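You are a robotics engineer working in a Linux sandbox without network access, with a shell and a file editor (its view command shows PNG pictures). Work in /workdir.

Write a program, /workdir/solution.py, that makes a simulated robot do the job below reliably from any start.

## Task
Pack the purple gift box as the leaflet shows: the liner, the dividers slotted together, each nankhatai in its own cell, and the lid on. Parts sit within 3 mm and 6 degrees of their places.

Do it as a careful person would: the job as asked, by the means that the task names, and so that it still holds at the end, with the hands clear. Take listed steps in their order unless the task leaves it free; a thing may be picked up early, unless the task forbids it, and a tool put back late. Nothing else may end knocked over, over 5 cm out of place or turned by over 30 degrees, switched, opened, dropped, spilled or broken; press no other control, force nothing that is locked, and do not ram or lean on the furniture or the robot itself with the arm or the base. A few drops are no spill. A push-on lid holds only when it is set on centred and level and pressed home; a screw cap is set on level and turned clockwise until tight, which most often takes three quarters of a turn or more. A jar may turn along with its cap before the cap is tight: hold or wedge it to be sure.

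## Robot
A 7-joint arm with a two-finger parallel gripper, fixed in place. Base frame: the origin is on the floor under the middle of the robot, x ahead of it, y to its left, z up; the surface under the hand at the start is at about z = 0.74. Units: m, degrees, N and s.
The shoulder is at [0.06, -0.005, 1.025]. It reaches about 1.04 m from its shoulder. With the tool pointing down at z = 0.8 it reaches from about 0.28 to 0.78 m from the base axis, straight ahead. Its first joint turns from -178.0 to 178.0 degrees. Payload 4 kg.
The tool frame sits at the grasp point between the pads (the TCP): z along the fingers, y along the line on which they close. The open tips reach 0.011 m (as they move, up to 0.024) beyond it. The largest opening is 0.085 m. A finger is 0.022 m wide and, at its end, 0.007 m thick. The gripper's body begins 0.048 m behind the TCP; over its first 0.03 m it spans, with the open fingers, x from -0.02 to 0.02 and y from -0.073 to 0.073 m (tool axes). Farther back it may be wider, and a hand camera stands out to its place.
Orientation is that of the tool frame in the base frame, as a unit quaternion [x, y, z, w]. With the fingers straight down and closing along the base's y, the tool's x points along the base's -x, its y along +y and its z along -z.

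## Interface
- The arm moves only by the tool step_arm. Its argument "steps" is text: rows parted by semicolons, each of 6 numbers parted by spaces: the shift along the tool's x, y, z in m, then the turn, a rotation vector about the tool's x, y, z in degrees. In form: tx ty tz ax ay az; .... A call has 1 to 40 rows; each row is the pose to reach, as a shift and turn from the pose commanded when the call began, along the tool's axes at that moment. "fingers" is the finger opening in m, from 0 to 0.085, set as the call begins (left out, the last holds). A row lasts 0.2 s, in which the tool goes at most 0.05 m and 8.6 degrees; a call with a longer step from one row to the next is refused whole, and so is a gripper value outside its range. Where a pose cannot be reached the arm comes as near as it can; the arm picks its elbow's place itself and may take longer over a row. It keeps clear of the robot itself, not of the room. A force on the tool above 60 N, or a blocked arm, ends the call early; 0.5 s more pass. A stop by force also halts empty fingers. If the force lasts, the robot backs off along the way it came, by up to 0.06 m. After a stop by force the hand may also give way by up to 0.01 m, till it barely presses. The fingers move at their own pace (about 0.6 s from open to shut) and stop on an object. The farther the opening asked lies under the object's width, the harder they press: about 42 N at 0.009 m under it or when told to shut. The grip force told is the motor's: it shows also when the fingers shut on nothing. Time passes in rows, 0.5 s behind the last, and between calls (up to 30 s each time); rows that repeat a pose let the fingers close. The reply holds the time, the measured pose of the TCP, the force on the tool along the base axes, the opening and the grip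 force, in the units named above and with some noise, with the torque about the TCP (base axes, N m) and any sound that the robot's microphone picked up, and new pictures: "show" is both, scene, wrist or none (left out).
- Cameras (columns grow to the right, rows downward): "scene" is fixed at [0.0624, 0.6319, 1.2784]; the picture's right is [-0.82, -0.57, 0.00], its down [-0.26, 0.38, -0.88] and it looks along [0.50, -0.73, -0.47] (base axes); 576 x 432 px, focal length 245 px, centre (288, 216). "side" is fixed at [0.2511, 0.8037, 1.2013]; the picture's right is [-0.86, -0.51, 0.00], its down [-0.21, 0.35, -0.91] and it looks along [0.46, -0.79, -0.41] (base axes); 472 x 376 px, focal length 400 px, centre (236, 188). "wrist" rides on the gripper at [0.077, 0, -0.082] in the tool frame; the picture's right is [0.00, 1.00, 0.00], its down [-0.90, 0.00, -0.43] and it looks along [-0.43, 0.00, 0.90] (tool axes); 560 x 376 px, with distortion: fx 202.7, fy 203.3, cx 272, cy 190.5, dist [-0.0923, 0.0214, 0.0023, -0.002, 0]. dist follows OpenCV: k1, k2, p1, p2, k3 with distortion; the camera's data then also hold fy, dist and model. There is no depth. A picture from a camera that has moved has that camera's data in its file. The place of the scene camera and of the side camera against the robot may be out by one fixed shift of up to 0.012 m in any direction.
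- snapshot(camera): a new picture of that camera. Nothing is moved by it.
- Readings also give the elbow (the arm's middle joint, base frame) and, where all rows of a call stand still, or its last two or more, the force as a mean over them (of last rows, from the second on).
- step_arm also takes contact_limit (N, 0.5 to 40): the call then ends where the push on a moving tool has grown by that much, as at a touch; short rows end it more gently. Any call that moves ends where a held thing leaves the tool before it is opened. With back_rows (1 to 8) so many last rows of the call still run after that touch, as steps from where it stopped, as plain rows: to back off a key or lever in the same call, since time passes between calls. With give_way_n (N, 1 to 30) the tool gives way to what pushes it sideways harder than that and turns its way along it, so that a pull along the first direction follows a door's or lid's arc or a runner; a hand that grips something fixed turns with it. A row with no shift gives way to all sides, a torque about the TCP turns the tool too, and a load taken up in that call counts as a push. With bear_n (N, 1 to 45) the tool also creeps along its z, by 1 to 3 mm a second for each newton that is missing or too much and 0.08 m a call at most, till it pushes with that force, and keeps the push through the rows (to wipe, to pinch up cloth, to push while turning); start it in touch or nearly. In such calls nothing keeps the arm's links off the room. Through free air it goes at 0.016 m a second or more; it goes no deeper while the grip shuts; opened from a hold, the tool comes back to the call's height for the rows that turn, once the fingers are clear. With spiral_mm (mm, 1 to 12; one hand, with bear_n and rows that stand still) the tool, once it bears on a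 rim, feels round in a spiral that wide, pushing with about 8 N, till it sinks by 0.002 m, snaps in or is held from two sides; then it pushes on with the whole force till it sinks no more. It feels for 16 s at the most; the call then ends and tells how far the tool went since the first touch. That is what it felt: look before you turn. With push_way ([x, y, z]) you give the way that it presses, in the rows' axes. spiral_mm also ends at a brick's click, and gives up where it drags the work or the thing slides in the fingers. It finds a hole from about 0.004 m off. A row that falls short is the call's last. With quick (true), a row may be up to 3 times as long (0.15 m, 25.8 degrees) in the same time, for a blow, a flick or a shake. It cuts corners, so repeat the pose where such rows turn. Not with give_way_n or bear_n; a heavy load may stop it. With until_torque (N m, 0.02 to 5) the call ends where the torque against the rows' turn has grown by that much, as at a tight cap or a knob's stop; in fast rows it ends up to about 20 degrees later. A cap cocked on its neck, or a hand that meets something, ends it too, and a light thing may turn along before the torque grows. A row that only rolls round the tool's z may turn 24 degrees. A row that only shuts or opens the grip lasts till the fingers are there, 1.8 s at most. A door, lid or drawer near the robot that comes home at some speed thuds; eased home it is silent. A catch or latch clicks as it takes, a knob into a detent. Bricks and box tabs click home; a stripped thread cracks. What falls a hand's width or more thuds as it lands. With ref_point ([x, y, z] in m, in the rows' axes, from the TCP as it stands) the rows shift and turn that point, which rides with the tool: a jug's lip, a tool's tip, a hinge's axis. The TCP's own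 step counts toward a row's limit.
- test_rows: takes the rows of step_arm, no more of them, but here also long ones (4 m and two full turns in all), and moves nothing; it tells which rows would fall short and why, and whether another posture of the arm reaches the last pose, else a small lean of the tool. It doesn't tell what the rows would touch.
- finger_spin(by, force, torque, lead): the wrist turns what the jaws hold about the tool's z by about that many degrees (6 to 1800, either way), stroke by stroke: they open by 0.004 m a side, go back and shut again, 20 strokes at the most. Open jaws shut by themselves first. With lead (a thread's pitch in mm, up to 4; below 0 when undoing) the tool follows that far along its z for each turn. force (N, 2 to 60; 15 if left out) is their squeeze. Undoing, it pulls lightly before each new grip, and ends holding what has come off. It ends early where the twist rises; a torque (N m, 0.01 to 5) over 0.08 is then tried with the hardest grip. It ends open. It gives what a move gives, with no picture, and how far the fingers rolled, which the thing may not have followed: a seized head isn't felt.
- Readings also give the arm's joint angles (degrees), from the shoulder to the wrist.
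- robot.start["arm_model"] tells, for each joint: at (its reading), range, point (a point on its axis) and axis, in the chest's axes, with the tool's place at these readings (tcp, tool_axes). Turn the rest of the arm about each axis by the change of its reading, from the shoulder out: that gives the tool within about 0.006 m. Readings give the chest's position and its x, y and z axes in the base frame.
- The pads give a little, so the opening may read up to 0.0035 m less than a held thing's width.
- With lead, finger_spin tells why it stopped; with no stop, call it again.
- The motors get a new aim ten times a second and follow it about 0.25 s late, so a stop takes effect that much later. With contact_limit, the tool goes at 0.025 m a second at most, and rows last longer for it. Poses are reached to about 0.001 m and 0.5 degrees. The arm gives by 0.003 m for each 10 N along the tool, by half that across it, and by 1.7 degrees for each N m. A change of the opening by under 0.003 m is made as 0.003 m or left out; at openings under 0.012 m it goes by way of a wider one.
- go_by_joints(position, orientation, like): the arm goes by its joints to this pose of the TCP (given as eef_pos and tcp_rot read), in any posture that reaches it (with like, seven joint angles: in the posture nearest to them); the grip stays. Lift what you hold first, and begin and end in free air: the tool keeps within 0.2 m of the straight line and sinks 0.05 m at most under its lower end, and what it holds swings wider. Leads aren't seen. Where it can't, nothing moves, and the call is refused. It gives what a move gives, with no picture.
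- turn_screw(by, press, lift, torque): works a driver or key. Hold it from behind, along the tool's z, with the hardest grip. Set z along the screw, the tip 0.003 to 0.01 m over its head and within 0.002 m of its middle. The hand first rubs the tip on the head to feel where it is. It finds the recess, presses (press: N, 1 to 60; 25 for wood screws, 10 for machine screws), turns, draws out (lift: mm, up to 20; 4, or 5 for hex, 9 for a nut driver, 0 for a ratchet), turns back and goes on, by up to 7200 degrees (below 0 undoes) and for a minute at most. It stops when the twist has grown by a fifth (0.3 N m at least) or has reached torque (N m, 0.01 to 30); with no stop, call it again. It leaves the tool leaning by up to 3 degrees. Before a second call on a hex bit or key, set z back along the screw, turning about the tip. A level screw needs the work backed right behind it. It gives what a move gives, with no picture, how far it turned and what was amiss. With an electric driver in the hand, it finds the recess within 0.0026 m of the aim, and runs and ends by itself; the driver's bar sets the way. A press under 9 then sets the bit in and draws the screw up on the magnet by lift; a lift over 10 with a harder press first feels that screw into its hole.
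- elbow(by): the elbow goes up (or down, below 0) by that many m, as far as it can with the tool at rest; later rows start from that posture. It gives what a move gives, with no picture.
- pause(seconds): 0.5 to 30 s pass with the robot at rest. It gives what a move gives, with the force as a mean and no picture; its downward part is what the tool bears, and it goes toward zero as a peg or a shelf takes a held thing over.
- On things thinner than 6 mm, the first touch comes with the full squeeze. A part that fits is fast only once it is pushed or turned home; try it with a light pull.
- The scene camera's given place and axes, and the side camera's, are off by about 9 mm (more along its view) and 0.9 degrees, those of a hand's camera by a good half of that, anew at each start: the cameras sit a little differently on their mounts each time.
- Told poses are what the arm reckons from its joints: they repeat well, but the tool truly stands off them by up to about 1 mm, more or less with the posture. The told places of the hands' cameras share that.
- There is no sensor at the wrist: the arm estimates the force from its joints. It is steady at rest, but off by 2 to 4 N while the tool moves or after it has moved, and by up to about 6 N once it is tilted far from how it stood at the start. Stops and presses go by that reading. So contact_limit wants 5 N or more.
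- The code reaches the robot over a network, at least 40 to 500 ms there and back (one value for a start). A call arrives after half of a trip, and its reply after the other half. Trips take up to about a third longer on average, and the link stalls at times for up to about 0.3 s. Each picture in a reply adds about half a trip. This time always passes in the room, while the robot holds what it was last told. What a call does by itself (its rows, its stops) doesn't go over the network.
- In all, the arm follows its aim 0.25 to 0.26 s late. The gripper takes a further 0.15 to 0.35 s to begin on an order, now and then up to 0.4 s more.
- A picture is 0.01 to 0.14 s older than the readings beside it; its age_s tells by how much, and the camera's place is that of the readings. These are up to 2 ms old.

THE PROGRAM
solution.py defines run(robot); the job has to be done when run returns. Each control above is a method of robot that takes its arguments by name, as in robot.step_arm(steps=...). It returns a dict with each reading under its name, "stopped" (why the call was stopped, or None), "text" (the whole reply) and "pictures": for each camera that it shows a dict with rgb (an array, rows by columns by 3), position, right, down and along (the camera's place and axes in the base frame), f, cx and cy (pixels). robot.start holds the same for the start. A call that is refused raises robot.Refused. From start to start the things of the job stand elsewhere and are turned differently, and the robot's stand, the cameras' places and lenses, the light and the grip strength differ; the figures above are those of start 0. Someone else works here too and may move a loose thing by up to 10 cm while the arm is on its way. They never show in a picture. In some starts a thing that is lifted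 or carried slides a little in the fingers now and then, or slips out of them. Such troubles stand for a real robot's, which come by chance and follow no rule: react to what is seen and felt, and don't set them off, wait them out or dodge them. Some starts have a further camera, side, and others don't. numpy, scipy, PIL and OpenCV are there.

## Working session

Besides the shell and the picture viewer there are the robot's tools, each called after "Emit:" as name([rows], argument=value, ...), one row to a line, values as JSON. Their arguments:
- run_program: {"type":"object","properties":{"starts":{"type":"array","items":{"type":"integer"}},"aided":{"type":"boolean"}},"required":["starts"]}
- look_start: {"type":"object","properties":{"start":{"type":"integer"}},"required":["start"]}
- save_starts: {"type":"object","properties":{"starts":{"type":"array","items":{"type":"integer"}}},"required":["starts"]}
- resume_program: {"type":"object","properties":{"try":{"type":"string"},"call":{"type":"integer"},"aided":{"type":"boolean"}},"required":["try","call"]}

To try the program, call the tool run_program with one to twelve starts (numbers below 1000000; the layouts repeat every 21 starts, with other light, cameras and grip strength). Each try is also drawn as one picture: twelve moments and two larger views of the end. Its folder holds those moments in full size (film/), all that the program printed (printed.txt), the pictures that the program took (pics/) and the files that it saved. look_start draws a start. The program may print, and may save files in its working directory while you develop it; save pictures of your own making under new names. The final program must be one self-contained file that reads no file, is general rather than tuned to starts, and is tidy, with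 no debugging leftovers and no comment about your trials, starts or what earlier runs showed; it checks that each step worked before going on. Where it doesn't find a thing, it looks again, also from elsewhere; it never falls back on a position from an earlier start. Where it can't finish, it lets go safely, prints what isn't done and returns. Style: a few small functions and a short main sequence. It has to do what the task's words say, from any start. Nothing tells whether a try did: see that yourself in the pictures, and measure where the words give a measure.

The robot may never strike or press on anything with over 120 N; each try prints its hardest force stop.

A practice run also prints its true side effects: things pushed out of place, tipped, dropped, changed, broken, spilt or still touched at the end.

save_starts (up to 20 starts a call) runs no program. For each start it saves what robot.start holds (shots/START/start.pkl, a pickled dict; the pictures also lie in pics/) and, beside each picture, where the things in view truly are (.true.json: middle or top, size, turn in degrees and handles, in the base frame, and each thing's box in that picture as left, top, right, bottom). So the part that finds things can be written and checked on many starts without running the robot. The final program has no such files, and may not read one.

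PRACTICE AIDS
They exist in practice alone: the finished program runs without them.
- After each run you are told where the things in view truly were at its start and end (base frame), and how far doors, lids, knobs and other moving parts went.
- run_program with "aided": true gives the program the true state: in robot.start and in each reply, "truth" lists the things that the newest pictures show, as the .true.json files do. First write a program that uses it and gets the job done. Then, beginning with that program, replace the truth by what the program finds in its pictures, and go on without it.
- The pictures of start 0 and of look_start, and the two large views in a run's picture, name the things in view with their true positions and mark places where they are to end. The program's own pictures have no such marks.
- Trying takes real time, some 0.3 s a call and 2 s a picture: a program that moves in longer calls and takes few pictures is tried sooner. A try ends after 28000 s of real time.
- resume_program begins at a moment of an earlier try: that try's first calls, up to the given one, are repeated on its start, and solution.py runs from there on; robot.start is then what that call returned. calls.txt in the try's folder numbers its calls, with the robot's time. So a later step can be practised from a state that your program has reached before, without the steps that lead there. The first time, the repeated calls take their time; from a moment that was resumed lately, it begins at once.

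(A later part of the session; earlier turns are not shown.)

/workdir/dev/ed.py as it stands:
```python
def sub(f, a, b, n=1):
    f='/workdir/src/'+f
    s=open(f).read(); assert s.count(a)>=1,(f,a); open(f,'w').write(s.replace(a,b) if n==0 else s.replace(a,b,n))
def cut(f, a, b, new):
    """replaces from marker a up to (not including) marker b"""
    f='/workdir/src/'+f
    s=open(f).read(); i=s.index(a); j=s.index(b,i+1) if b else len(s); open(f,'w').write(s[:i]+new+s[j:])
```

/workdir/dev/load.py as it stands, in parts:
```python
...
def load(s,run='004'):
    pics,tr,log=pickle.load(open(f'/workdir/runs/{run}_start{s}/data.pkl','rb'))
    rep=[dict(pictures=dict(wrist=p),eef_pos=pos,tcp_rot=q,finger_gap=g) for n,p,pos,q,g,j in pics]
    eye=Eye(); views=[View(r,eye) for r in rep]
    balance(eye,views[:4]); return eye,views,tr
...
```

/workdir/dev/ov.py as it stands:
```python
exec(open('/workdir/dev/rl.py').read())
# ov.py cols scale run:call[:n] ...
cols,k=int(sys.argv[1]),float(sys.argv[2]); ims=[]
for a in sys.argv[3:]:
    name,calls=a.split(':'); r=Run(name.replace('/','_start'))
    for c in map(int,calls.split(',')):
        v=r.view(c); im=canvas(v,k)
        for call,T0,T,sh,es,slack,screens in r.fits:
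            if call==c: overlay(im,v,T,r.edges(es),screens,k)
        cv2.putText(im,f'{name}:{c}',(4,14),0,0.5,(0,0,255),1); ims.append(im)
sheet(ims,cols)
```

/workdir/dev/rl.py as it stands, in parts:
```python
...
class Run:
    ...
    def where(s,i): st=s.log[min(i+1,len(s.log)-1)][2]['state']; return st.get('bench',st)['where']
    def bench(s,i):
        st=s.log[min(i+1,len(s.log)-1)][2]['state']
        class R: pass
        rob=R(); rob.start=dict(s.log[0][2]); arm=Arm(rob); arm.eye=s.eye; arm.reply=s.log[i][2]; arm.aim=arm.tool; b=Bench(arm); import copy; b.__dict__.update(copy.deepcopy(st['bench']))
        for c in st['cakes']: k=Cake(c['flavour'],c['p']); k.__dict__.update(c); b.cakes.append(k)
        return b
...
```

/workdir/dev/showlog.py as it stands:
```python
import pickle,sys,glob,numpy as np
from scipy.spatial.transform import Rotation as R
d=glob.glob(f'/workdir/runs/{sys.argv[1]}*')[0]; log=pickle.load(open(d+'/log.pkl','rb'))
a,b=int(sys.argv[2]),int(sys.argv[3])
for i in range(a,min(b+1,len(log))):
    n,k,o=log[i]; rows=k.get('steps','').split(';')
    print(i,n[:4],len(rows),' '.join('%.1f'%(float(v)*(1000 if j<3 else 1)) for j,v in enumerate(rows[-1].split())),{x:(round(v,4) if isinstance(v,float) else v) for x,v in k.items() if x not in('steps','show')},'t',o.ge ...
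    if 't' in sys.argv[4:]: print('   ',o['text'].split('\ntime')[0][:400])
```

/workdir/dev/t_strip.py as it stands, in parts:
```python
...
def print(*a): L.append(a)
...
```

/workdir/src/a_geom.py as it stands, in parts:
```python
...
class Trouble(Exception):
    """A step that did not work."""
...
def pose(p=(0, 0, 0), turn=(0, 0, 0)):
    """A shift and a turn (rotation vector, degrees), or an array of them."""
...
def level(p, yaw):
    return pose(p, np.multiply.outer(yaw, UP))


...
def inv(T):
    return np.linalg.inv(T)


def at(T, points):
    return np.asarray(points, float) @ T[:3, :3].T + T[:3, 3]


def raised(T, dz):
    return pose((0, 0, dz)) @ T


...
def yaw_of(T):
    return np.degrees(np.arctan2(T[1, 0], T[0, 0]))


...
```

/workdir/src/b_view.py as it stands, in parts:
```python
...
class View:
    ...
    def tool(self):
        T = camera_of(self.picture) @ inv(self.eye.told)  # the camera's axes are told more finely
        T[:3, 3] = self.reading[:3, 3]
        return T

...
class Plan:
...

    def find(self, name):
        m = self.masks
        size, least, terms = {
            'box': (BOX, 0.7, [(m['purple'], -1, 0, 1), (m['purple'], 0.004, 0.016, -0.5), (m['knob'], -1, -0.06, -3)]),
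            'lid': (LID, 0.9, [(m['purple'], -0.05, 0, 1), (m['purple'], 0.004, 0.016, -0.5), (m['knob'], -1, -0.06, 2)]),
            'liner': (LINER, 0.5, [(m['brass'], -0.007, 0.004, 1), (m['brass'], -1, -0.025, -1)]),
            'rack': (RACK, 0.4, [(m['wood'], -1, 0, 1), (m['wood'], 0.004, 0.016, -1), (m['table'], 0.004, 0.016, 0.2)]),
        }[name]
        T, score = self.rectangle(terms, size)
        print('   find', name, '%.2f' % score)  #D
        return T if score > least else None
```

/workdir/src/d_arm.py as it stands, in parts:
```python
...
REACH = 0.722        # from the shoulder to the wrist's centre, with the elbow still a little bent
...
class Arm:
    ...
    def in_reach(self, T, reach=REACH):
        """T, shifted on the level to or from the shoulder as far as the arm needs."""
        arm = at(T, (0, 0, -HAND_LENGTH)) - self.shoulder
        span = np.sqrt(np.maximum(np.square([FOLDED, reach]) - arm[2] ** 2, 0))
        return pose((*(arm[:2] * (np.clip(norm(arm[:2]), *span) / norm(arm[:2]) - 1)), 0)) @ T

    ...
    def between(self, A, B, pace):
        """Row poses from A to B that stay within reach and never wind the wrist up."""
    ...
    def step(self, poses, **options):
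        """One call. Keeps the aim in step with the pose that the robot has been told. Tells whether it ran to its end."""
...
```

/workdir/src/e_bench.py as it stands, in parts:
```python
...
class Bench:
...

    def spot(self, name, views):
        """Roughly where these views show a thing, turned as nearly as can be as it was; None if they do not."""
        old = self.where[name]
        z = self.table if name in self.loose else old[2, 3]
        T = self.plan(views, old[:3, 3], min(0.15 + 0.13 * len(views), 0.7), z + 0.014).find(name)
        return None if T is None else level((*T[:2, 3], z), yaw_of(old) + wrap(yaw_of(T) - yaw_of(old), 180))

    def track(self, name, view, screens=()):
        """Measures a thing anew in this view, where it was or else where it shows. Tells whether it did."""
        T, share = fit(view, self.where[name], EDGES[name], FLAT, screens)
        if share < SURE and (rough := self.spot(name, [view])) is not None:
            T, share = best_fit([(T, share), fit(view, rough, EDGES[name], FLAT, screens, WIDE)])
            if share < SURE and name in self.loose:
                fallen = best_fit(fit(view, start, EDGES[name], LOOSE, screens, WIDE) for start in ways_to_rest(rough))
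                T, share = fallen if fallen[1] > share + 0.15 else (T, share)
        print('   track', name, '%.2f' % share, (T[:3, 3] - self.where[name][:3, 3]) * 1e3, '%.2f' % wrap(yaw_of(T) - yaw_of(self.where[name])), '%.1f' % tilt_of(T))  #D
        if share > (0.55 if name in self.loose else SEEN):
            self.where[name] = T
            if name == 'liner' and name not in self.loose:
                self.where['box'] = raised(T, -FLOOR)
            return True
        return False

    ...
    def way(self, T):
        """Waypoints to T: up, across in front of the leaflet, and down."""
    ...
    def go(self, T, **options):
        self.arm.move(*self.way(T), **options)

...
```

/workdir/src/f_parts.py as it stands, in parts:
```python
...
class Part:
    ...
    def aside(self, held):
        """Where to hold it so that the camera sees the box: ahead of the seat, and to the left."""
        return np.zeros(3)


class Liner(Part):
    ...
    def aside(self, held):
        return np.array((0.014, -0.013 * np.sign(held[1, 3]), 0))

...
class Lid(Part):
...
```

```bash
cd /workdir && cat src/c_edges.py src/f_parts.py
```

```text
# ---------------------------------------------------------------- fitting parts to their edges
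GREEN, GREENISH, GOLD, WHITE = (0, 1, 0), (-0.6, 1, -0.4), (1, 0, -0.5), (0, 0, 1)
PURPLE, LIGHT, PAPER = (0.7, 0, 0.7), (0.3, 0.4, 0.3), (1, -0.6, 0)


class Edge:
    """Points on a part's edge. The channel rises toward `across`; with a width, it is a bright strip.
    The edge counts only where the camera is at least `slant` off it toward `side`."""

    def __init__(self, points, along, across, channel, width=0.0, side=(0, 0, 0), slant=0.01):
        self.points = np.array(points, float).reshape(-1, 3)
        self.along, self.across, self.side = (np.array(v, float) for v in (along, across, side))
        self.channel, self.width, self.slant = np.array(channel, np.float32), width, slant * norm(self.side)


def outline(size, z, channel, inset=0.0, rise=1, side=0, width=0.0):
    """The four sides of a rectangle; rise and side are +1 for outward and -1 for inward."""
    edges = []
    for out in np.array([(1, 0, 0), (-1, 0, 0), (0, 1, 0), (0, -1, 0)]):
        along = np.cross(UP, out)
        reach, half = abs(out[:2]) @ size[:2] / 2 - inset, abs(along[:2]) @ size[:2] / 2 - inset - 0.007
        points = out * reach + UP * z + np.outer(np.linspace(-half, half, int(half / 0.002)), along)
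        edges.append(Edge(points, along, out * rise, channel, width, out * side))
    return edges


def find_edge(view, T, edge, window, screens):
    """Looks across an edge for it: the part's points that are in sight, where they show, the normals
    in the picture, which of them were found, and whether they run along x."""
    world, R = at(T, edge.points), T[:3, :3]
    keep = (view.camera[:3, 3] - world) @ R @ edge.side >= edge.slant
    keep[keep] = view.sees(world[keep], screens)
    if not keep.any():
        return None
    world = world[keep]
    uv = view.project(world)
    tangent = view.project(world + 1e-4 * R @ edge.along) - uv
    tangent /= norm(tangent)[:, None]
    normal = tangent[:, ::-1] * (1, -1)
    scale = np.sum((view.project(world + 1e-4 * R @ edge.across) - uv) * normal, 1) / 1e-4
    normal *= np.sign(scale)[:, None]
    half = np.maximum(abs(scale) * edge.width / 2, 0.9) * (edge.width > 0)
    steps = np.arange(-window, window + 0.01, 0.25)
    image = view.rgb @ edge.channel

    def slope(shift):
        s = np.arange(-window - 2, window + 2.01, 0.25) + shift[:, None]
        grid = (uv[:, None, None] + s[..., None, None] * normal[:, None, None]
                + np.arange(-1, 2)[:, None] * tangent[:, None, None])
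        profile = map_coordinates(image, [grid[..., 1], grid[..., 0]], order=1, mode='nearest').mean(2)
        return 4 * gaussian_filter1d(profile, 2, axis=1, order=1)[:, 8:-8]

    flanks = [slope(-half), -slope(half)] if edge.width else [slope(half)]
    score = np.min(flanks, 0) + 0.3 * np.mean(flanks, 0)
    peak = (score * (1 - 0.3 * (steps / window) ** 2)).argmax(1)
    rows, offset, found = np.arange(len(uv)), 0, True
    for flank in flanks:
        near = np.where(abs(np.arange(len(steps)) - peak[:, None]) <= 3, flank, -np.inf).argmax(1)
        i = np.clip(near, 1, len(steps) - 2)
        a, b, c = flank[rows, i - 1], flank[rows, i], flank[rows, i + 1]
        found = found & (b > 2.5) & (b >= a) & (b >= c)
        offset = offset + (steps[i] + np.clip(0.125 * (a - c) / np.minimum(a - 2 * b + c, -1e-6), -0.2, 0.2))
    uv += normal * (offset / len(flanks))[:, None]
    return edge.points[keep], uv, normal, found, np.full(len(uv), edge.along[0] != 0)


class Sighting:
    """All the edge points of a part that one view shows."""

    def __init__(self, view, T, edges, window, screens=()):
        hits = [h for h in (find_edge(view, T, e, window, screens) for e in edges) if h]
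        hits.append((np.zeros((0, 3)), np.zeros((0, 2)), np.zeros((0, 2)), np.zeros(0, bool), np.zeros(0, bool)))
        points, uv, normal, found, way = (np.concatenate(column) for column in zip(*hits))
        self.view, self.expected = view, np.bincount(way, minlength=2)
        self.points, self.uv, self.normal, self.way = points[found], uv[found], normal[found], way[found]

    def errors(self, in_camera):
        return np.sum((self.view.pixels(at(in_camera, self.points)) - self.uv) * self.normal, 1)

    def share(self, T):
        """The share of the expected points that lie where this pose puts them, in the worse of the two directions."""
        agree = abs(self.errors(inv(self.view.camera) @ T)) < 0.8
        return min(np.bincount(self.way[agree], minlength=2) / np.maximum(self.expected, 10))


def nudge(x):
    """A pose from millimetres and degrees."""
    x = np.asarray(x)
    return pose(x[..., :3] / 1000, x[..., 3:6])


def solve(errors, x, slack, window):
    """Robust least squares of pixel errors, with x held near zero within its slack."""
    scale = max(0.25, window / 6)

    def cost(x):
        e = errors(x)
        return np.r_[np.sign(e) * np.sqrt(np.log1p((e / scale) ** 2)) * scale, x / slack]
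    return least_squares(cost, x, x_scale=np.minimum(slack, 1), max_nfev=15).x


FLAT = np.array([30, 30, 1e-3, 1e-3, 1e-3, 10])  # how far a part may be off (mm, degrees) when it lies on something
LOOSE = np.array([30, 30, 20, 10, 10, 10])
NARROW, WIDE = (7, 4, 2, 1.5), (14, 7, 4, 2, 1.5)  # how far from where they are expected edges are sought (px)
SURE, SEEN, FAINT = 0.75, 0.36, 0.15  # shares of a part's edge points: beyond doubt, enough to measure, a trace


def fit(view, T, edges, slack=FLAT, screens=(), windows=NARROW):
    """The pose near T that best explains a part's edges, and the share of edge points that agree."""
    x, in_camera = np.zeros(6), inv(view.camera) @ T
    for window in windows:
        sighting = Sighting(view, T @ nudge(x), edges, window, screens)
        x = solve(lambda x: sighting.errors(in_camera @ nudge(x)), x, slack, window)
    return T @ nudge(x), sighting.share(T @ nudge(x))


def best_fit(fits):
    return max(fits, key=lambda result: result[1])


def shows_at(view, T, edges, screens=()):
    """Whether a part shows, if only faintly, about where it is thought to be."""
    fitted, share = fit(view, T, edges, FLAT, screens)
    print('   shows', '%.2f' % share, abs(at(fitted - T, corners(BOX))).max() * 1e3)  #D
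    return share > FAINT and abs(at(fitted - T, corners(BOX))).max() < 0.003


def divider_edges(size):
    """The ends of a standing divider's top, and that edge of it which is away from the camera."""
    half, top = size[0] / 2, size[2]
    x = np.arange(0.008 - half, half - 0.007, 0.002)
    line = np.outer(x[abs(wrap(x - (size == SHORT) * PITCH / 2, PITCH)) > 0.005], (1, 0, 0)) + top * UP
    return ([Edge([(s * half, 0, top)] * 10, (0, 1, 0), (-s, 0, 0), WHITE) for s in (-1, 1)]
            + [Edge(line + (0, s * 0.0011, 0), (1, 0, 0), (0, -s, 0), WHITE, side=(0, -s, 0), slant=0) for s in (-1, 1)])


def leaflet_edges():
    half = LEAFLET[0] / 2
    sides = [Edge((end * half, 0, 0) + np.outer(np.linspace(0.01, 0.15, 30), SLOPE), SLOPE, (-end, 0, 0), PAPER)
             for end in (-1, 1)]
    return sides + [Edge(np.outer(np.linspace(-half, half, 80), (1, 0, 0)), (1, 0, 0), SLOPE, PAPER)]


EDGES = dict(box=outline(BOX, BOX[2], GREENISH, side=-1) + outline(BOX, 0, GREEN, side=1)
             + outline(BOX, BOX[2], PURPLE, inset=WALL, side=-1) + outline(BOX, BOX[2], PURPLE, rise=-1, side=1),
             liner=outline(LINER, LINER[2], GOLD, inset=WALL / 2, width=WALL),
             lid=outline((0.2, 0.1483), LID[2], LIGHT, width=0.0012))


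def calibrate(eye, views, parts):
    """Refines the camera's mount from views of parts (pose, edges) on the table.
    Gives the parts' poses and the share of edge points that agree."""
    x = np.zeros(7 + 3 * len(parts))
    slack = np.r_[30, 30, 30, 3, 3, 3, 3, [30, 30, 10] * len(parts)]
    tools = [view.tool for view in views]

    def poses(x):
        return [T @ nudge([dx, dy, x[6], 0, 0, yaw]) for (T, _), (dx, dy, yaw) in zip(parts, x[7:].reshape(-1, 3))]

    def errors(x):
        mount, placed = eye.told @ nudge(x), poses(x)
        return np.concatenate([s.errors(inv(tool @ mount) @ T)
                               for tool, row in zip(tools, sightings) for s, T in zip(row, placed)])

    for window in (12, 8, 5, 3, 2, 1.5):
        sightings = [[Sighting(view, T, edges, window) for T, (_, edges) in zip(poses(x), parts)] for view in views]
        x = solve(errors, x, slack, window)
        eye.mount = eye.told @ nudge(x)
    return poses(x), min(row[0].share(poses(x)[0]) for row in sightings)


# ---------------------------------------------------------------- liner, dividers and lid
def wall_grips(y, z, rise, cost=0):
    """Pinches on a wall that runs along x, with their costs. They lean so that the camera sees the wall's end."""
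    for lean in range(18, 46, 3):
        s = np.sin(np.radians(lean))
        for way in (1, -1):
            yield cost + lean, pinch((0.005 * way * s, y, z + rise * s), 90 - 90 * way, lean, WALL)


def knob_grips():
    for lean in range(15, 64, 3):
        centre = (0, 0, LID[2] + 0.011 + 0.007 * np.sin(np.radians(lean)))
        for heading in range(0, 360, 10):
            yield lean, hand(centre, heading, lean) @ pose((0, 0, 0.007 - tip_of(0.03)))


def lies_true(view, T, edges):
    """Whether a part shows at T, level and at its height."""
    fitted, share = fit(view, T, edges, LOOSE)
    print('   true?', '%.2f' % share, (inv(T) @ fitted)[:3, 3] * 1e3, turn_of(inv(T) @ fitted))  #D
    off = inv(T) @ fitted
    return share > 0.5 and np.all(abs(off[:3, 3]) < (0.003, 0.003, 0.002)) and norm(turn_of(off)) < 1.5


class Part:
    """A thing that is pinched, carried over its seat and lowered into it.
    Over the seat, it meets the box at the height `entry` and is let go at `release`.
    In the fingers it may slide by `slack` (mm, degrees)."""
    slack = np.array([5, 5, 20, 1e-3, 1e-3, 10])

    def do(self, bench):
        insert(bench, self, *take(bench, self))

    def find(self, bench):
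        bench.locate(self.name)
        return bench.where[self.name]

    def put(self, bench, T):
        bench.where[self.name] = T

    def refuge(self, bench, held):
        return bench.arm.aim

    def aside(self, held):
        """Where to hold it so that the camera sees the box: ahead of the seat, and to the left."""
        return np.zeros(3)


class Liner(Part):
    name, base, size, thickness, opening = 'liner', 'box', LINER, WALL, 0.024
    entry, release, seat = BOX[2] - FLOOR, 0.005, pose((0, 0, FLOOR))
    edges, blocks = EDGES['liner'], BLOCKS['liner']
    grips = [grip for y in (-1, 1) for depth, cost in ((0.016, 0), (0.011, 30))
             for grip in wall_grips(y * (LINER[1] - WALL) / 2, LINER[2] - depth, 0.011, cost)]

    def aside(self, held):
        return np.array((0.014, -0.013 * np.sign(held[1, 3]), 0))

    def done(self, bench):
        view, T = bench.locate('liner'), bench.where['liner']
        T, _ = fit(view, level((*T[:2, 3], bench.table + FLOOR), yaw_of(T)), self.edges)
        floor = view.sample(np.float32(view.colours()['purple']), at(T, corners((0.15, 0.1)))[None])
        if floor.min() > 0.5 and lies_true(view, T, self.edges):
            bench.loose.remove('liner')
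            bench.where.update(liner=T, box=raised(T, -FLOOR))
        return 'liner' not in bench.loose


class Lid(Part):
    name, base, size, thickness, opening = 'lid', 'liner', LID, 0.032, 0.055
    entry, release, seat = FLOOR + LINER[2] - BOX[2], -0.002, pose((0, 0, BOX[2] - FLOOR))
    edges, blocks, slack = EDGES['lid'], BLOCKS['lid'], LOOSE
    grips = list(knob_grips())

    def aside(self, held):
        return np.array((-0.055, 0.04, 0))

    def done(self, bench):
        return lies_true(bench.locate('lid'), bench.where['liner'] @ self.seat, self.edges)


class Divider(Part):
    base, thickness, opening, entry, release = 'liner', LONG[1], 0.016, LINER[2], 0.0005
    slack = np.array([1e-3, 3, 20, 1e-3, 1e-3, 3])

    def __init__(self, size, place):
        self.name, self.size = 'long divider' if size == LONG else 'short divider', size
        self.seat = level((0, place, 0), 0) if size == LONG else level((place, 0, 0), 90)
        self.edges, self.blocks = divider_edges(size), solid_blocks(size)
        self.grips = list(wall_grips(0, size[2] - 0.013, 0.009))
        self.taken = False

    def find(self, bench):
        if not self.taken:
            bench.racked = look_at_rack(bench)
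            mine = [i for i, (_, size) in enumerate(bench.racked) if size == self.size]
            if mine:
                return bench.racked.pop(min(mine, key=lambda i: norm((bench.racked[i][0] - bench.where['box'])[:3, 3])))[0]
        return stand_up(bench, self.size)

    def put(self, bench, T):
        self.taken = True

    def refuge(self, bench, held):
        return over_clearing(bench, inv(held))

    def done(self, bench):
        view = bench.locate('liner')
        T = bench.where['liner'] @ self.seat
        fitted, share = fit(view, T, self.edges, FLAT + (0, 0, 2, 0, 0, 0))
        print('   placed', '%.2f' % share, abs(at(fitted, corners(self.size)) - at(T, corners(self.size))).max(0) * 1e3)  #D
        if share > SEEN and abs(at(fitted, corners(self.size)) - at(T, corners(self.size))).max() < 0.0027:
            bench.seated.append((self.seat, self.size))
            return True
        return False


def look_at_rack(bench):
    """Finds the rack anew. Gives the dividers in it."""
    def near_side():
        p = bench.where['rack'][:3, 3]
        return at(level(p, bench.arm.bearing(p)), (-0.025, 0, 0))

    before = near_side()
    for views in bench.searches(before, 0.12):
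        if (rack := bench.spot('rack', views)) is not None:
            bench.where['rack'] = rack
            close = views[0].tool[2, 3] < TABLE + 0.15 and norm(near_side() - before) < 0.02
            return dividers_in(views[0] if close else bench.look_at(near_side()), rack)
    raise Trouble('the rack is not to be seen')


def dividers_in(view, rack):
    """The poses and sizes of the dividers that stand in the rack."""
    _, b, light = chroma(view.rgb)
    x, y = np.meshgrid(np.arange(-0.13, 0.13, 0.002), np.arange(-0.08, 0.08, 0.001))

    def ridges(frame):
        points = at(frame, np.dstack([x, y, 0 * x + LONG[2]]))
        blue = view.sample(b + light, points)
        ridge = np.tanh(np.clip(blue - np.maximum(np.roll(blue, 3, 0), np.roll(blue, -3, 0)), 0, 1) / 0.25)
        return np.where(view.sees(points), ridge, np.float32(0.5))

    frame = max((rack @ level((0, 0, RACK[2]), yaw) for yaw in np.arange(-6, 6.1, 0.5)),
                key=lambda frame: np.sum(ridges(frame).mean(1) ** 4))
    ridge, found, sizes = ridges(frame) - 0.5, [], (LONG, SHORT)
    kernels = [np.float32([[-1] * 6 + [1] * round(size[0] / 0.002) + [-1] * 6]) for size in sizes]
    while True:
        score = np.array([cv2.filter2D(ridge, -1, k, borderType=cv2.BORDER_CONSTANT) - 300 * abs(x) for k in kernels])
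        if score.max() < 24:
            return found
        k, i, j = np.unravel_index(score.argmax(), score.shape)
        found.append((frame @ pose((x[i, j], y[i, j], 0)), sizes[k]))
        ridge[abs(y - y[i, j]) < 0.012] = -0.5
        print('   divider', sizes[k][0], '%.1f %.1f' % (score.max(), score[1 - k, i].max()), found[-1][0][:3, 3], yaw_of(frame))  #D


def choose_grip(bench, part, source):
    """The part's pose in the tool frame and its seat, for the easiest grip that serves at both ends."""
    arm, options, relief = bench.arm, [], Relief(bench, source[:3, 3], part.name)
    seats = [part.seat, part.seat @ level((0, 0, 0), 180)]
    seat = min(seats, key=lambda seat: abs(yaw_of(inv(source) @ bench.where[part.base] @ seat)))
    for cost, grip in part.grips:
        for seat in seats if isinstance(part, Divider) else [seat]:
            ends = source @ grip, bench.where[part.base] @ seat @ grip
            poses = [*ends, raised(ends[0], 0.035), raised(ends[1], part.entry + 0.018)]
            if arm.reaches(*poses, reach=REACH + 0.01):
                stretch = [arm.stretch(T) for T in poses]
                options.append((cost + 3000 * max(0.0, max(stretch) - REACH + 0.01) + 30 * np.mean(stretch)
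                                + 0.04 * sum(abs(arm.split(T)[3]) for T in ends) + bench.whim(), ends, inv(grip), seat))
    for cost, ends, held, seat in sorted(options, key=lambda option: option[0]):
        points = [at(T, hand_points(part.opening)) for T in ends]
        if bench.off_leaflet(np.concatenate(points)).min() > 0.008 and relief.rise(points[0], 1) < 0:
            print('   grip', '%.1f' % cost, [(round(arm.stretch(T), 3), arm.split(T)[3:].round(0)) for T in ends])  #D
            return held, seat
    raise Trouble(f'the hand cannot get at the {part.name}')


def take(bench, part):
    """Picks a part up. Gives its pose in the tool frame, and its seat."""
    arm = bench.arm
    guess = part.find(bench)
    held, seat = choose_grip(bench, part, guess)
    view = bench.look(raised(guess, 0.035) @ inv(held), fingers=part.opening)
    slack = LOOSE if tilt_of(guess) > 1 and part.name in bench.loose else FLAT
    source, share = best_fit(fit(view, guess, part.edges, slack, windows=windows) for windows in (NARROW, WIDE))
    print('   take', part.name, '%.2f' % share, (inv(guess) @ source)[:3, 3] * 1e3, source[:3, 3], yaw_of(source))  #D
    if share < SEEN:
        raise Trouble('it is no longer where it was')
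    arm.move(raised(source, 0.016) @ inv(held))
    if not arm.lower(source @ inv(held), 8):
        raise Trouble('the fingers met something')
    view = arm.look(fingers=0.0, rest=5)
    print('   gap', arm.gap, arm.reply['finger_force'])  #D
    if not 0.5 * part.thickness < arm.gap < part.thickness + 0.003:
        raise Trouble('the fingers missed it')
    part.put(bench, source)
    held = measure(view, inv(view.tool) @ source, part.edges, FLAT)
    arm.load, bench.refuge = at(held, corners(part.size)), part.refuge(bench, held)
    arm.rise(0.03, pace=0.01)
    return held, seat


def measure(view, held, edges, slack):
    """The pose of a held part in the tool frame, as this view shows it."""
    T = view.tool @ held
    fitted, share = fit(view, T, edges, slack)
    if share < SURE:
        fitted, share = best_fit([(fitted, share)] + [fit(view, raised(T, -slide), edges, slack, windows=WIDE)
                                                      for slide in (0, 0.005, 0.01) if slack[2] > 1000 * slide])
    print('   held', '%.2f' % share, (inv(T) @ fitted)[:3, 3] * 1e3, turn_of(inv(T) @ fitted))  #D
    if share > SEEN:
        return inv(view.tool) @ fitted
    if shows_at(view, T, edges):
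        return held
    raise Trouble('it does not sit in the fingers as it should')


def insert(bench, part, held, seat):
    """Brings the part in the hand over its seat, lowers it and lets it go."""
    arm = bench.arm
    for _ in range(5):
        expected = bench.where[part.base] @ seat
        hover = raised(expected, part.entry + 0.018) @ inv(held)
        aside = at(level(np.zeros(3), yaw_of(hover)), part.aside(held))
        view = bench.look(arm.in_reach(pose(aside) @ hover, REACH + 0.01))
        held = measure(view, held, part.edges, part.slack)
        arm.load = at(held, corners(part.size))
        screens = [(view.tool @ held, part.blocks, 0.001)]
        if not (bench.track(part.base, view, screens) or bench.unmoved(part.base, view, screens)):
            raise Trouble('the box is not to be seen')
        goal = bench.where[part.base] @ seat
        if norm(goal[:3, 3] - expected[:3, 3]) > 0.01:
            continue
        arm.move(raised(goal, part.entry + 0.012) @ inv(held))
        arm.settle(raised(goal, part.entry + 0.008) @ inv(held), arm.load)
        held = measure(arm.look(), held, part.edges, part.slack)
        if abs(at(arm.tool @ held, corners(part.size)) - at(arm.tool, arm.load))[:, :2].max() > 0.001:
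            continue
        down = raised(arm.aim, (goal - arm.tool @ held)[2, 3] + part.release)
        arm.lower(down, 8, pace=0.003, rest=2)
        print('  down', arm.reply['wrist_force'], ((at(arm.tool @ held, corners(part.size)) - at(goal, corners(part.size))) @ goal[:3, :3] * 1e3).round(2)[[0, 3]].tolist())  #D
        if arm.tool[2, 3] > down[2, 3] + 0.002 - min(part.release, 0):
            break
        part.put(bench, goal)
        arm.release(part.thickness + 0.012)
        return arm.rise(0.03, pace=0.015)
    raise Trouble('it does not go in')
```

```bash
cd /workdir && python3 dev/ov.py 3 1.1 052/326:18,21,22,23,28,40; python3 dev/showlog.py 052_start326 14 23 | cut -c1-200; grep -h "TROUBLE\|Not done\|CRASH\|Stopped" runs/052_*/notes.txt | cut -c1-100
```

```text
14 step 2 -4.8 -0.1 15.3 0.0 0.0 0.0 {'contact_limit': 8} t 52.8 [0.4946, -0.4252, 0.7745] F [-0.6, 2.2, 0.6] gap 0.024 0.1  
15 step 6 0.0 0.0 0.0 0.0 -0.0 -0.0 {'fingers': 0.0} t 55.3 [0.4946, -0.4252, 0.7746] F [-0.6, 2.2, 0.6] gap 0.0028 39.3  
16 step 4 9.3 0.0 -28.5 -0.0 -0.0 0.0 {} t 57.2 [0.4944, -0.4246, 0.8042] F [1.9, 2.2, -1.5] gap 0.0028 39.9  
17 step 13 -264.7 -172.3 -90.5 0.8 0.0 -2.2 {} t 60.5 [0.6778, -0.1522, 0.808] F [-0.2, 1.3, 0.6] gap 0.0 35.3 stopped in row 13: the held thing left the tool; the commanded pose is now the measured o
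18 step 3 -0.0 -0.0 0.0 0.0 -0.0 0.0 {} t 62.2 [0.6779, -0.1525, 0.8082] F [-0.6, 2.6, -0.2] gap 0.0 35.5  
19 step 5 0.0 0.0 0.0 0.0 -0.0 0.0 {'fingers': 0.012} t 64.6 [0.6779, -0.1525, 0.8082] F [-0.6, 2.7, -0.2] gap 0.012 0.0  
20 step 3 6.5 -0.0 -20.0 0.0 -0.0 0.0 {} t 66.1 [0.6774, -0.1526, 0.8298] F [0.8, 1.9, -2.9] gap 0.012 0.1  
21 step 9 249.5 144.2 38.3 16.1 1.9 -47.0 {'fingers': 0.085} t 68.8 [0.534, -0.402, 0.8698] F [0.5, 2.2, -1.3] gap 0.0852 0.1  
22 step 5 44.7 -0.1 -122.0 0.0 -0.1 -0.0 {'fingers': 0.085} t 71.2 [0.5348, -0.4019, 1.0004] F [-0.5, 2.5, -2.5] gap 0.0852 0.1  
23 step 10 -66.3 -303.3 114.4 9.3 -0.1 -25.4 {'fingers': 0.085} t 74.5 [0.7124, -0.1546, 0.8691] F [0.5, 0.2, -2.2] gap 0.0852 0.1  
[38] TROUBLE long divider: it does not go in
[103] TROUBLE pistachio nankhatai in row 1, column 1: it is no longer where it was
[17] TROUBLE liner: it slipped out of the fingers
[40] Stopped, as the liner is not to be seen. Not done: liner; long divider; long divider; short div
[330] TROUBLE lid: it slipped out of the fingers
[49] TROUBLE long divider: it slipped out of the fingers
[65] TROUBLE long divider: it slipped out of the fingers
[33] TROUBLE long divider: it slipped out of the fingers
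[70] TROUBLE long divider: it does not go in
[108] TROUBLE long divider: it does not go in
[232] TROUBLE pistachio nankhatai in row 3, column 4: it is no longer where it was
[146] TROUBLE pistachio nankhatai in row 3, column 1: it is no longer where it was
```

View /workdir/v/a.png

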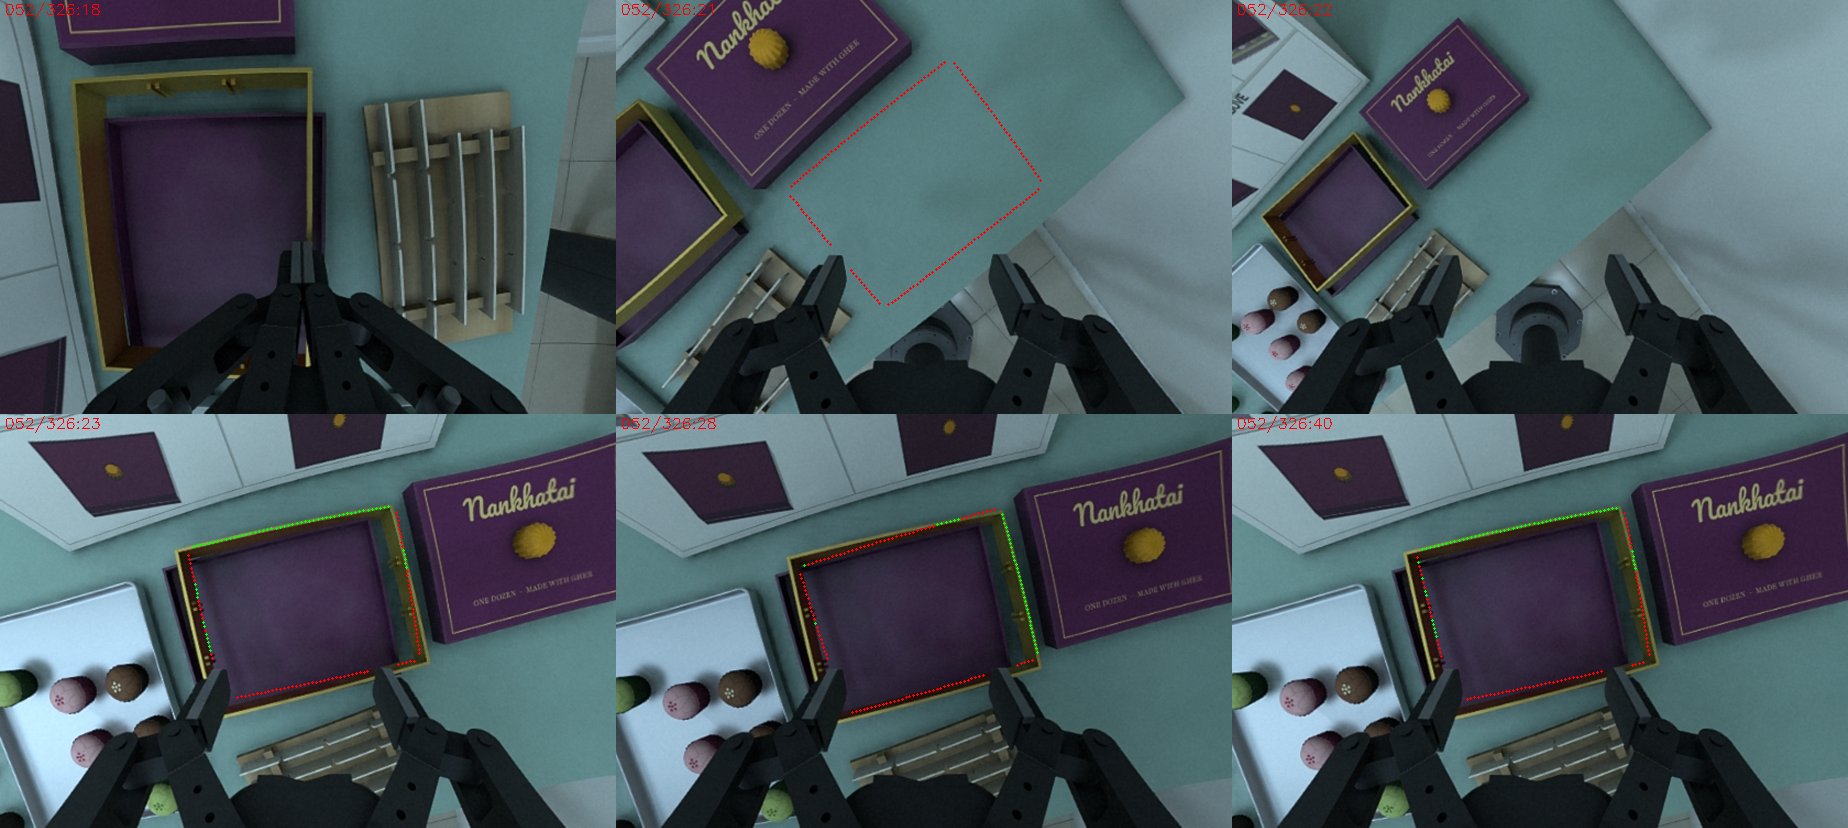

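```bash
cd /workdir && cat dev/e10.py; echo -----; cat dev/e7.py; echo ------; cat src/f_strays.py
```

```text
_insert = insert
_dropped = {}
def insert(bench, part, held, seat):
    arm = bench.arm
    if _dropped.get(id(part), 0) < 3:
        _dropped[id(part)] = _dropped.get(id(part), 0) + 1
        rng = np.random.default_rng(int(abs(arm.tool[0, 3] * 1e6)))
        k = rng.integers(0, 8)
        hover = raised(bench.where[part.base] @ seat, part.entry + 0.018) @ inv(held)
        poses = [arm.aim]
        for T in bench.way(hover): poses += arm.between(poses[-1], T, 0.045)
        poses = poses[1:] + [poses[-1]] * 2; k = min(k, len(poses) - 2)
        if k: arm.step(poses[:k])
        load, arm.load = arm.load, arm.load[:0]
        arm.step(poses[k:k + 2], fingers=arm.gap + 0.014)
        arm.left_at = arm.aim
        print('DROP', k, len(poses))
        raise Trouble('dropped on purpose')
    return _insert(bench, part, held, seat)
def leaflet_steps(): return [Liner(), Lid()]
-----
_insert = insert
_dropped = set()
def insert(bench, part, held, seat):
    arm = bench.arm
    if isinstance(part, Divider) and id(part) not in _dropped:
        _dropped.add(id(part))
        rng = np.random.default_rng(int(abs(arm.tool[0, 3] * 1e6)))
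        k, pace = rng.integers(0, 5), rng.uniform(0.015, 0.045)
        hover = raised(bench.where[part.base] @ seat, part.entry + 0.018) @ inv(held)
        poses = [arm.aim]
        for T in bench.way(hover): poses += arm.between(poses[-1], T, pace)
        poses = poses[1:]; k = min(k, len(poses) - 2)
        if k: arm.step(poses[:k])
        load, arm.load = arm.load, arm.load[:0]
        arm.step(poses[k:k + 2], fingers=0.012)
        arm.left_at = arm.aim
        print('DROP', k, '%.3f' % pace)
        raise Trouble('dropped on purpose')
    return _insert(bench, part, held, seat)
_steps = leaflet_steps
def leaflet_steps(): return _steps()[:6]
TRIES = 3
------


# ---------------------------------------------------------------- finding a divider that has fallen
def whiteness(bench, view):
    """How much whiter than the table the picture is, with the tops of the known dividers wiped out."""
    a, b, light, _ = view.tones(0.5)
    image = np.maximum(light - 3 * np.hypot(a - 0.02, b + 0.07) + 0.5, 0)
    known = np.zeros(image.shape, np.uint8)
    for T, size in bench.dividers():
        top = at(T, np.outer(np.linspace(-0.52, 0.52, 20), (size[0], 0, 0)) + size[2] * UP)
        cv2.polylines(known, [np.int32(view.project(top[view.framed(top, -40)]).round())], False, 1, 5)
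    return np.where(known, cv2.morphologyEx(image, cv2.MORPH_OPEN, np.ones((9, 9))), image)


def readings(bench, views, images, points):
    """What each view's image shows at these points; not a number where the liner hides them."""
    for view, image in zip(views, images):
        hidden = shadowed(view.camera[:3, 3], points, bench.where['liner'], BLOCKS['liner'], 0)
        yield np.where(hidden, np.nan, view.sample(image, points))


def strip_scores(bench, views, images, poses, length, width):
    """How well a white strip, lying in the x-y plane of each of these poses, stands out in the views."""
    x = np.r_[-0.002 - length / 2, np.linspace(0.002 - length / 2, length / 2 - 0.002, 14), length / 2 + 0.002]
    y = np.array([-1, -1, 0, 1, 1]) * (width / 2 + np.array([0.0015, -0.001, 0, -0.001, 0.0015]))
    grid = np.array([(u, v, 0, 1) for u in x for v in y]).T
    total, count = 0, 2
    for w in readings(bench, views, images, (poses @ grid).transpose(0, 2, 1)[..., :3]):
        w = w.reshape(-1, len(x), len(y))
        sides = w[:, 1:-1, 1:4].min(2) - w[:, 1:-1, [0, 4]].max(2)
        ends = w[:, [1, -2], 2] - w[:, [0, -1], 2]
        contrast = np.tanh(np.c_[sides, ends, ends] / 0.45)
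        total, count = total + np.nansum(contrast, 1), count + np.isfinite(contrast).sum(1)
    return total / np.maximum(count, 36)


def white_lines(bench, views, images, centre, length, rng):
    """Poses whose x axes run through pairs of points that are white and narrow in all the views."""
    points = np.r_[centre[:2], bench.table] + rng.uniform((-0.17, -0.17, 0), (0.17, 0.17, 0.045), (600, 800, 3))
    narrow = [cv2.morphologyEx(np.nan_to_num(image), cv2.MORPH_TOPHAT, np.ones((35, 35))) + 0 * image for image in images]
    narrow = np.array(list(readings(bench, views, narrow, points)))
    points = points[(np.sum(narrow > 0.25, 0) >= 2) & ~np.any(narrow < 0.1, 0) & (bench.off_leaflet(points) > 0.003)]
    a, b = rng.choice(np.r_[points, [centre, centre + (0.1, 0, 0)]], (2, 20000))
    a, b = (p[(norm(a - b) > 0.06) & (norm(a - b) < length)] for p in (a, b))
    way = (b - a) / norm(b - a)[:, None]
    return level((a + b) / 2, np.degrees(np.arctan2(way[:, 1], way[:, 0]))) @ pose(turn=np.outer(way[:, 2], (0, -57.3, 0)))


def find_strip(bench, views, centre, size):
    """The score, pose and width of the white strip that shows best: a divider's face, or its top if it stands."""
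    rng, results = np.random.default_rng(0), []
    images = [np.where(view.hand_mask(), np.nan, whiteness(bench, view)).astype(np.float32) for view in views]
    lines = white_lines(bench, views, images, centre, size[0], rng)
    for width, lowest, roll, spin in ((size[1], size[2] - 0.0015, 0, 0), (size[2], 0, 0, 15), (size[2], 0, 90, 15)):
        poses = lines @ pose(turn=(roll, 0, 0))
        for spread in np.geomspace(1.5, 0.08, 30):
            scores = (strip_scores(bench, views, images, poses, size[0], width)
                      - (poses[:, 2, 3] < bench.table + lowest) - 0.15 * np.minimum(abs(poses[:, 2, 1]), 0.25))
            best = poses[np.argsort(-scores)[:40]]
            change = rng.normal(size=(15, 40, 6)) * spread * (12, 1.5, 3, spin, 1.5, 1) * (rng.random((15, 40, 6)) < 0.5)
            poses = np.concatenate([best, *(best @ nudge(change))])
        strip = max(best[0] @ pose(turn=[(0, 0, 0), (180, 0, 0)]), key=lambda T: T[2, 2])
        if tilt_of(strip) > 60:  # on its edge
            up = np.sign(strip[2, 1])
            strip, width = strip @ pose((0, up * width / 2, 0), (-90 * up, 0, 0)), size[1]
        results.append((scores.max(), strip, width))
    print('   strips', [('%.2f' % s, T[:3, 3], '%.0f %.0f' % (yaw_of(T), tilt_of(T))) for s, T, w in results[:1] + [max(results[1:], key=lambda r: r[0])]])  #D
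    return max(results, key=lambda result: result[0])


def notch_depth(views, strip, size, y):
    """How dark a divider's notches show along this line of the strip."""
    notches = np.array((-1, 0, 1) if size == LONG else (-0.5, 0.5)) * PITCH
    points = at(strip, [[(x + dx, y, 0) for dx in np.arange(-0.006, 0.0061, 0.0005)] for x in notches])
    rows = np.concatenate([view.sample(np.log(view.raw[..., 2] + 6), points)[view.sees(points).all(1)] for view in views])
    depth = np.median(np.minimum(rows[:, :4].mean(1), rows[:, -4:].mean(1)) - rows[:, 6:-6].min(1))
    print('   notch', y, '%.2f' % depth)  #D
    return depth


class Stray:
    """A divider that is out of its place. Its pose is that of the strip that shows: its upper edge if it stands,
    else its face, with y toward its top."""

    def __init__(self, views, strip, width, size):
        self.pose, self.width, self.size, self.lies = strip, width, size, width > size[1]
        if self.lies:
            left = notch_depth(views, strip, size, 0.006) > notch_depth(views, strip, size, -0.006)
            self.pose = strip @ level((0, 0, 0), 0 if left == (size == LONG) else 180)
        self.upright = not self.lies and (notch_depth(views, strip, size, 0) > 0.2) == (size == LONG)
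        self.p, self.heading = strip[:3, 3], yaw_of(strip)


def find_stray(bench, size):
    centres = [T[:3, 3] for T in (bench.arm.left_at, bench.clearing, bench.where['rack'], bench.where['box'])]
    for _ in range(7):
        if not centres:
            break
        centre = np.r_[centres.pop(0)[:2], TABLE]
        views = [bench.look_at(at(level(centre, bench.arm.bearing(centre) + way), (0.07, 0, 0)), 0.11)
                 for way in (0, 90, 180, 270)]
        score, strip, width = find_strip(bench, views, centre, size)
        if score > 0.33 and norm(strip[:2, 3] - centre[:2]) > 0.07:
            centres.insert(0, strip[:3, 3])
        elif score > 0.45:
            return Stray(views, strip, width, size)
    raise Trouble('it is not to be seen')


# ---------------------------------------------------------------- standing a fallen divider up
EDGES_HOLD = 0.0155  # the opening that holds a lying divider gently by its long edges


def corner_pinch(p, heading, lean):
    """The leaning tool with the lowest corners of its finger tips on either side of p."""
    return pinch(p, heading, lean, 0.01) @ pose((0.011, 0, 0))


def has_room(bench, relief, T, opening):
    points = at(T, hand_points(opening))
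    return relief.rise(points, 1) < 0 and bench.off_leaflet(points).min() > 0.008 and bench.arm.reaches(T, raised(T, 0.04))


def stray_grip(bench, relief, stray, misses):
    """A pinch between a stray's notches for which there is room, at its middle unless that has been missed.
    Gives the tool's pose on the stray, the opening, and whether it is at the middle."""
    places = [0] + [side * x for x in np.arange(PITCH / 4, stray.size[0] / 2 - 0.007, PITCH / 2) for side in (1, -1)]
    plays = ((0.008, 0), (0.005, 0), (0.005, 0.003), (0.005, -0.003), (0.0025, 0))
    depths = (0,) if stray.lies else (0.009, 0.006)
    for x, (play, y), depth, lean, way in product(places[misses:], plays, depths, (42, 35, 28), (1, -1)):
        grip, opening = corner_pinch((x - 0.004 * way, y, -depth), 90 - 90 * way, lean), stray.width + 2 * play
        if all(has_room(bench, relief, stray.pose @ grip, gap) for gap in (opening, stray.width)):
            print('   stray grip', x, play, y, depth, lean, way)  #D
            return grip, opening, x == 0
    return None


def over_clearing(bench, grip):
    """The tool pose that puts a divider, gripped like this, on the clearing."""
    poses = [bench.clearing @ level((0, 0, 0), turn) @ grip for turn in (0, 180)]
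    return bench.in_front(min(poses, key=lambda T: 1e4 * norm((bench.in_front(T) - T)[:3, 3]) + abs(bench.arm.split(T)[3])))


def topple_in_hand(bench, grip):
    """Turns the hand on its side and opens it a little, so that a divider held by its edges falls flat on a pad."""
    arm, T = bench.arm, pose(turn=(108, 0, 0)) @ grip
    T = level((0.68, 0, 0.96), -np.degrees(np.arctan2(T[1, 2], T[0, 2]))) @ T
    bearing = arm.bearing(bench.clearing[:3, 3])
    T = min((level((*arm.shoulder[:2], 0), bearing + turn) @ T for turn in (0, -20, 20, -40, 40, -60, 60)),
            key=lambda T: norm((bench.in_front(T) - T)[:3, 3]))
    upright = hand(arm.polar(0.5, arm.bearing(T[:3, 3]), 0.96), arm.bearing(T[:3, 3]) + arm.split(T)[3])
    bench.go(upright)
    if arm.gap > LONG[2] - 0.001:
        arm.lift_elbow()
        arm.move(T, rest=3)
        arm.grip(0.024)
        arm.grip(0.0)
        print('   toppled', arm.gap, arm.reply['joint angles'])  #D
        if not arm.holding:
            arm.unload()
        arm.move(upright)


def fetch(bench, stray, grip, opening, at_middle):
    """Takes a stray to the clearing; one that lay and is held by its middle is stood up. Tells whether it caught it."""
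    arm, size = bench.arm, stray.size
    view = bench.look(raised(stray.pose @ grip, 0.03), fingers=opening)
    spine = Edge(np.outer(np.linspace(-0.45, 0.45, 50), (size[0], 0, 0)), (1, 0, 0), (0, 1, 0), WHITE, stray.width)
    T = raised(fit(view, stray.pose, [spine], np.array([1e-3, 3, 1e-3, 1e-3, 1e-3, 1]))[0] @ grip, -0.004 * stray.lies)
    arm.move(raised(T, 0.016))
    arm.lower(T, 10)
    arm.grip(EDGES_HOLD * stray.lies)
    print('   edge gap', arm.gap, arm.reply['finger_force'], arm.reply['wrist_force'], (inv(stray.pose) @ T @ inv(grip))[:3, 3] * 1e3)  #D
    if caught := abs(arm.gap - stray.width) < (0.0012 if stray.lies else 0.0005):
        arm.load = at(inv(grip), corners(size) - (size[2] + size[1] - stray.width) * UP)
        bench.refuge = over_clearing(bench, raised(grip, size[2] + size[1] - stray.width))
        arm.rise(0.03, pace=0.01)
        if stray.lies and at_middle:
            topple_in_hand(bench, grip)
        bench.put_down()
    bench.let_go()
    return caught


def drag(bench, relief, p, heading, shift, push, depth=0.0025):
    """Feels for a surface near p with the shut fingers, and draws them along, aiming `push` below it.
    Tells whether there was room for that."""
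    arm = bench.arm
    for lean, turn in product((0, 12, 24, 36), (0, 180)):
        T = corner_pinch(p, heading + turn, lean)
        if has_room(bench, relief, raised(T, 0.002), 0.0) and arm.reaches(pose(shift) @ T):
            bench.go(raised(T, 0.02), fingers=0.0)
            arm.attempt(raised(T, -depth), contact_limit=10)
            print('   drag', p * 1e3, shift * 1e3, lean, arm.reply['wrist_force'], (arm.tool - T)[2, 3] * 1e3)  #D
            T[2, 3] = arm.tool[2, 3] - push
            arm.attempt(T, pose(shift) @ T, contact_limit=15)
            arm.rise(0.03, pace=0.015)
            return True
    return False


def make_way(bench, relief, stray):
    """Draws the box or the rack a little away from a stray beside it, or else the stray away from what is next to it.
    Gives the rack's shift."""
    across = level(stray.p, stray.heading)[:3, 1]
    for name, size, floor in (('box', BOX, FLOOR), ('rack', RACK, RACK[2])):
        T = bench.where[name]
        gap = np.max(abs(at(inv(T), stray.p))[:2] - np.array(size[:2]) / 2)
        shift = (0.026 - gap) * across * np.sign(across @ (T[:3, 3] - stray.p))
        spots = sorted(product(np.arange(-0.04, 0.041, 0.004), repeat=2), key=norm)
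        if 0 < gap < 0.02 and any(drag(bench, relief, at(T, (*spot, floor)), yaw_of(T), shift, 0.0015) for spot in spots):
            return shift * (name == 'rack')
    way = min((across, -across), key=lambda w: sum(relief.rise(stray.p[None] + d * w, 5) for d in (0.008, 0.016, 0.024)))
    if any(drag(bench, relief, stray.p + d * way, stray.heading, 0.012 * way, 0.0005, 0.003 + 0.009 * abs(stray.pose[2, 1]))
           for d in (0.006, 0.008)):
        return np.zeros(3)
    raise Trouble('the fingers cannot get at it')


def stand_up(bench, size):
    """Finds a divider that has fallen and sees to it that it stands free on the table. Gives its pose."""
    misses = 0
    for _ in range(10):
        stray = find_stray(bench, size)
        relief, foot = Relief(bench, stray.p), level((*stray.p[:2], bench.table), stray.heading)
        free = (not stray.lies and abs(stray.p[2] - bench.table - size[2]) < 0.003
                and abs(stray.pose[2, 0]) < 0.02 and relief.rise(foot[None, :3, 3], 30) < 0.003)
        bench.arm.left_at = stray.pose
        if free and stray.upright:
            return foot
        if not free and (grip := stray_grip(bench, relief, stray, misses)):
            misses, shift = 0 if fetch(bench, stray, *grip) else misses + 1, np.zeros(3)
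        else:
            shift = make_way(bench, relief, stray)
        bench.locate('liner')
        seen = look_at_rack(bench)
        bench.racked = [min(seen, key=lambda new: norm((new[0] - T)[:3, 3] - shift), default=(T, size))
                        for T, size in bench.racked]
    raise Trouble('it will not stand')
```

```bash
cd /workdir && cat > /tmp/e.py <<'E'
exec(open('/workdir/dev/ed.py').read())
sub('b_view.py',"    def find(self, name):\n        m = self.masks","    def find(self, name, rigour=1.0):\n        m = self.masks")
sub('b_view.py',"return T if score > least else None","return T if score > rigour * least else None")
sub('e_bench.py',"def spot(self, name, views):","def spot(self, name, views, rigour=1.0):")
sub('e_bench.py',"z + 0.014).find(name)","z + 0.014).find(name, rigour)")
sub('e_bench.py',"(rough := self.spot(name, [view])) is not None","(rough := self.spot(name, [view], 0.5)) is not None")
E
python3 /tmp/e.py; cat > dev/e13.py <<'E'
_insert = insert
_dropped = {}
def insert(bench, part, held, seat):
    arm = bench.arm
    if _dropped.get(id(part), 0) < 7:
        _dropped[id(part)] = _dropped.get(id(part), 0) + 1
        rng = np.random.default_rng(int(abs(arm.tool[0, 3] * 1e6)))
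        hover = raised(bench.where[part.base] @ seat, part.entry + 0.018) @ inv(held)
        if _dropped[id(part)] % 2 == 1 and _dropped[id(part)] > 1:   # back from where it started
            bench.go(raised(part.home, 0.03) @ inv(held))
        elif _dropped[id(part)] == 1: part.home = raised(arm.tool @ held, -0.03)
        hover = arm.in_reach(pose(at(level(np.zeros(3), yaw_of(hover)), part.aside(held))) @ hover, REACH + 0.01)
        poses = [arm.aim]
        for T in bench.way(hover): poses += arm.between(poses[-1], T, 0.045)
        poses = poses[1:] + [poses[-1]] * 3; k = rng.integers(0, len(poses) - 1)
        gap = arm.gap; arm.load = arm.load[:0]
        if k: arm.step(poses[:k])
        arm.step(poses[k:k + 3], fingers=gap + 0.008)
        arm.left_at = arm.aim
        print('DROP', k, len(poses))
        raise Trouble('dropped on purpose')
    return _insert(bench, part, held, seat)
def leaflet_steps(): return [Liner(), Lid()]
TRIES = 14
Bench.whim = lambda self: self.dice.uniform(0, 8) * (self.failures > 8)
E
dev/build.sh dev/e13.py
```

```text
(no output)
```

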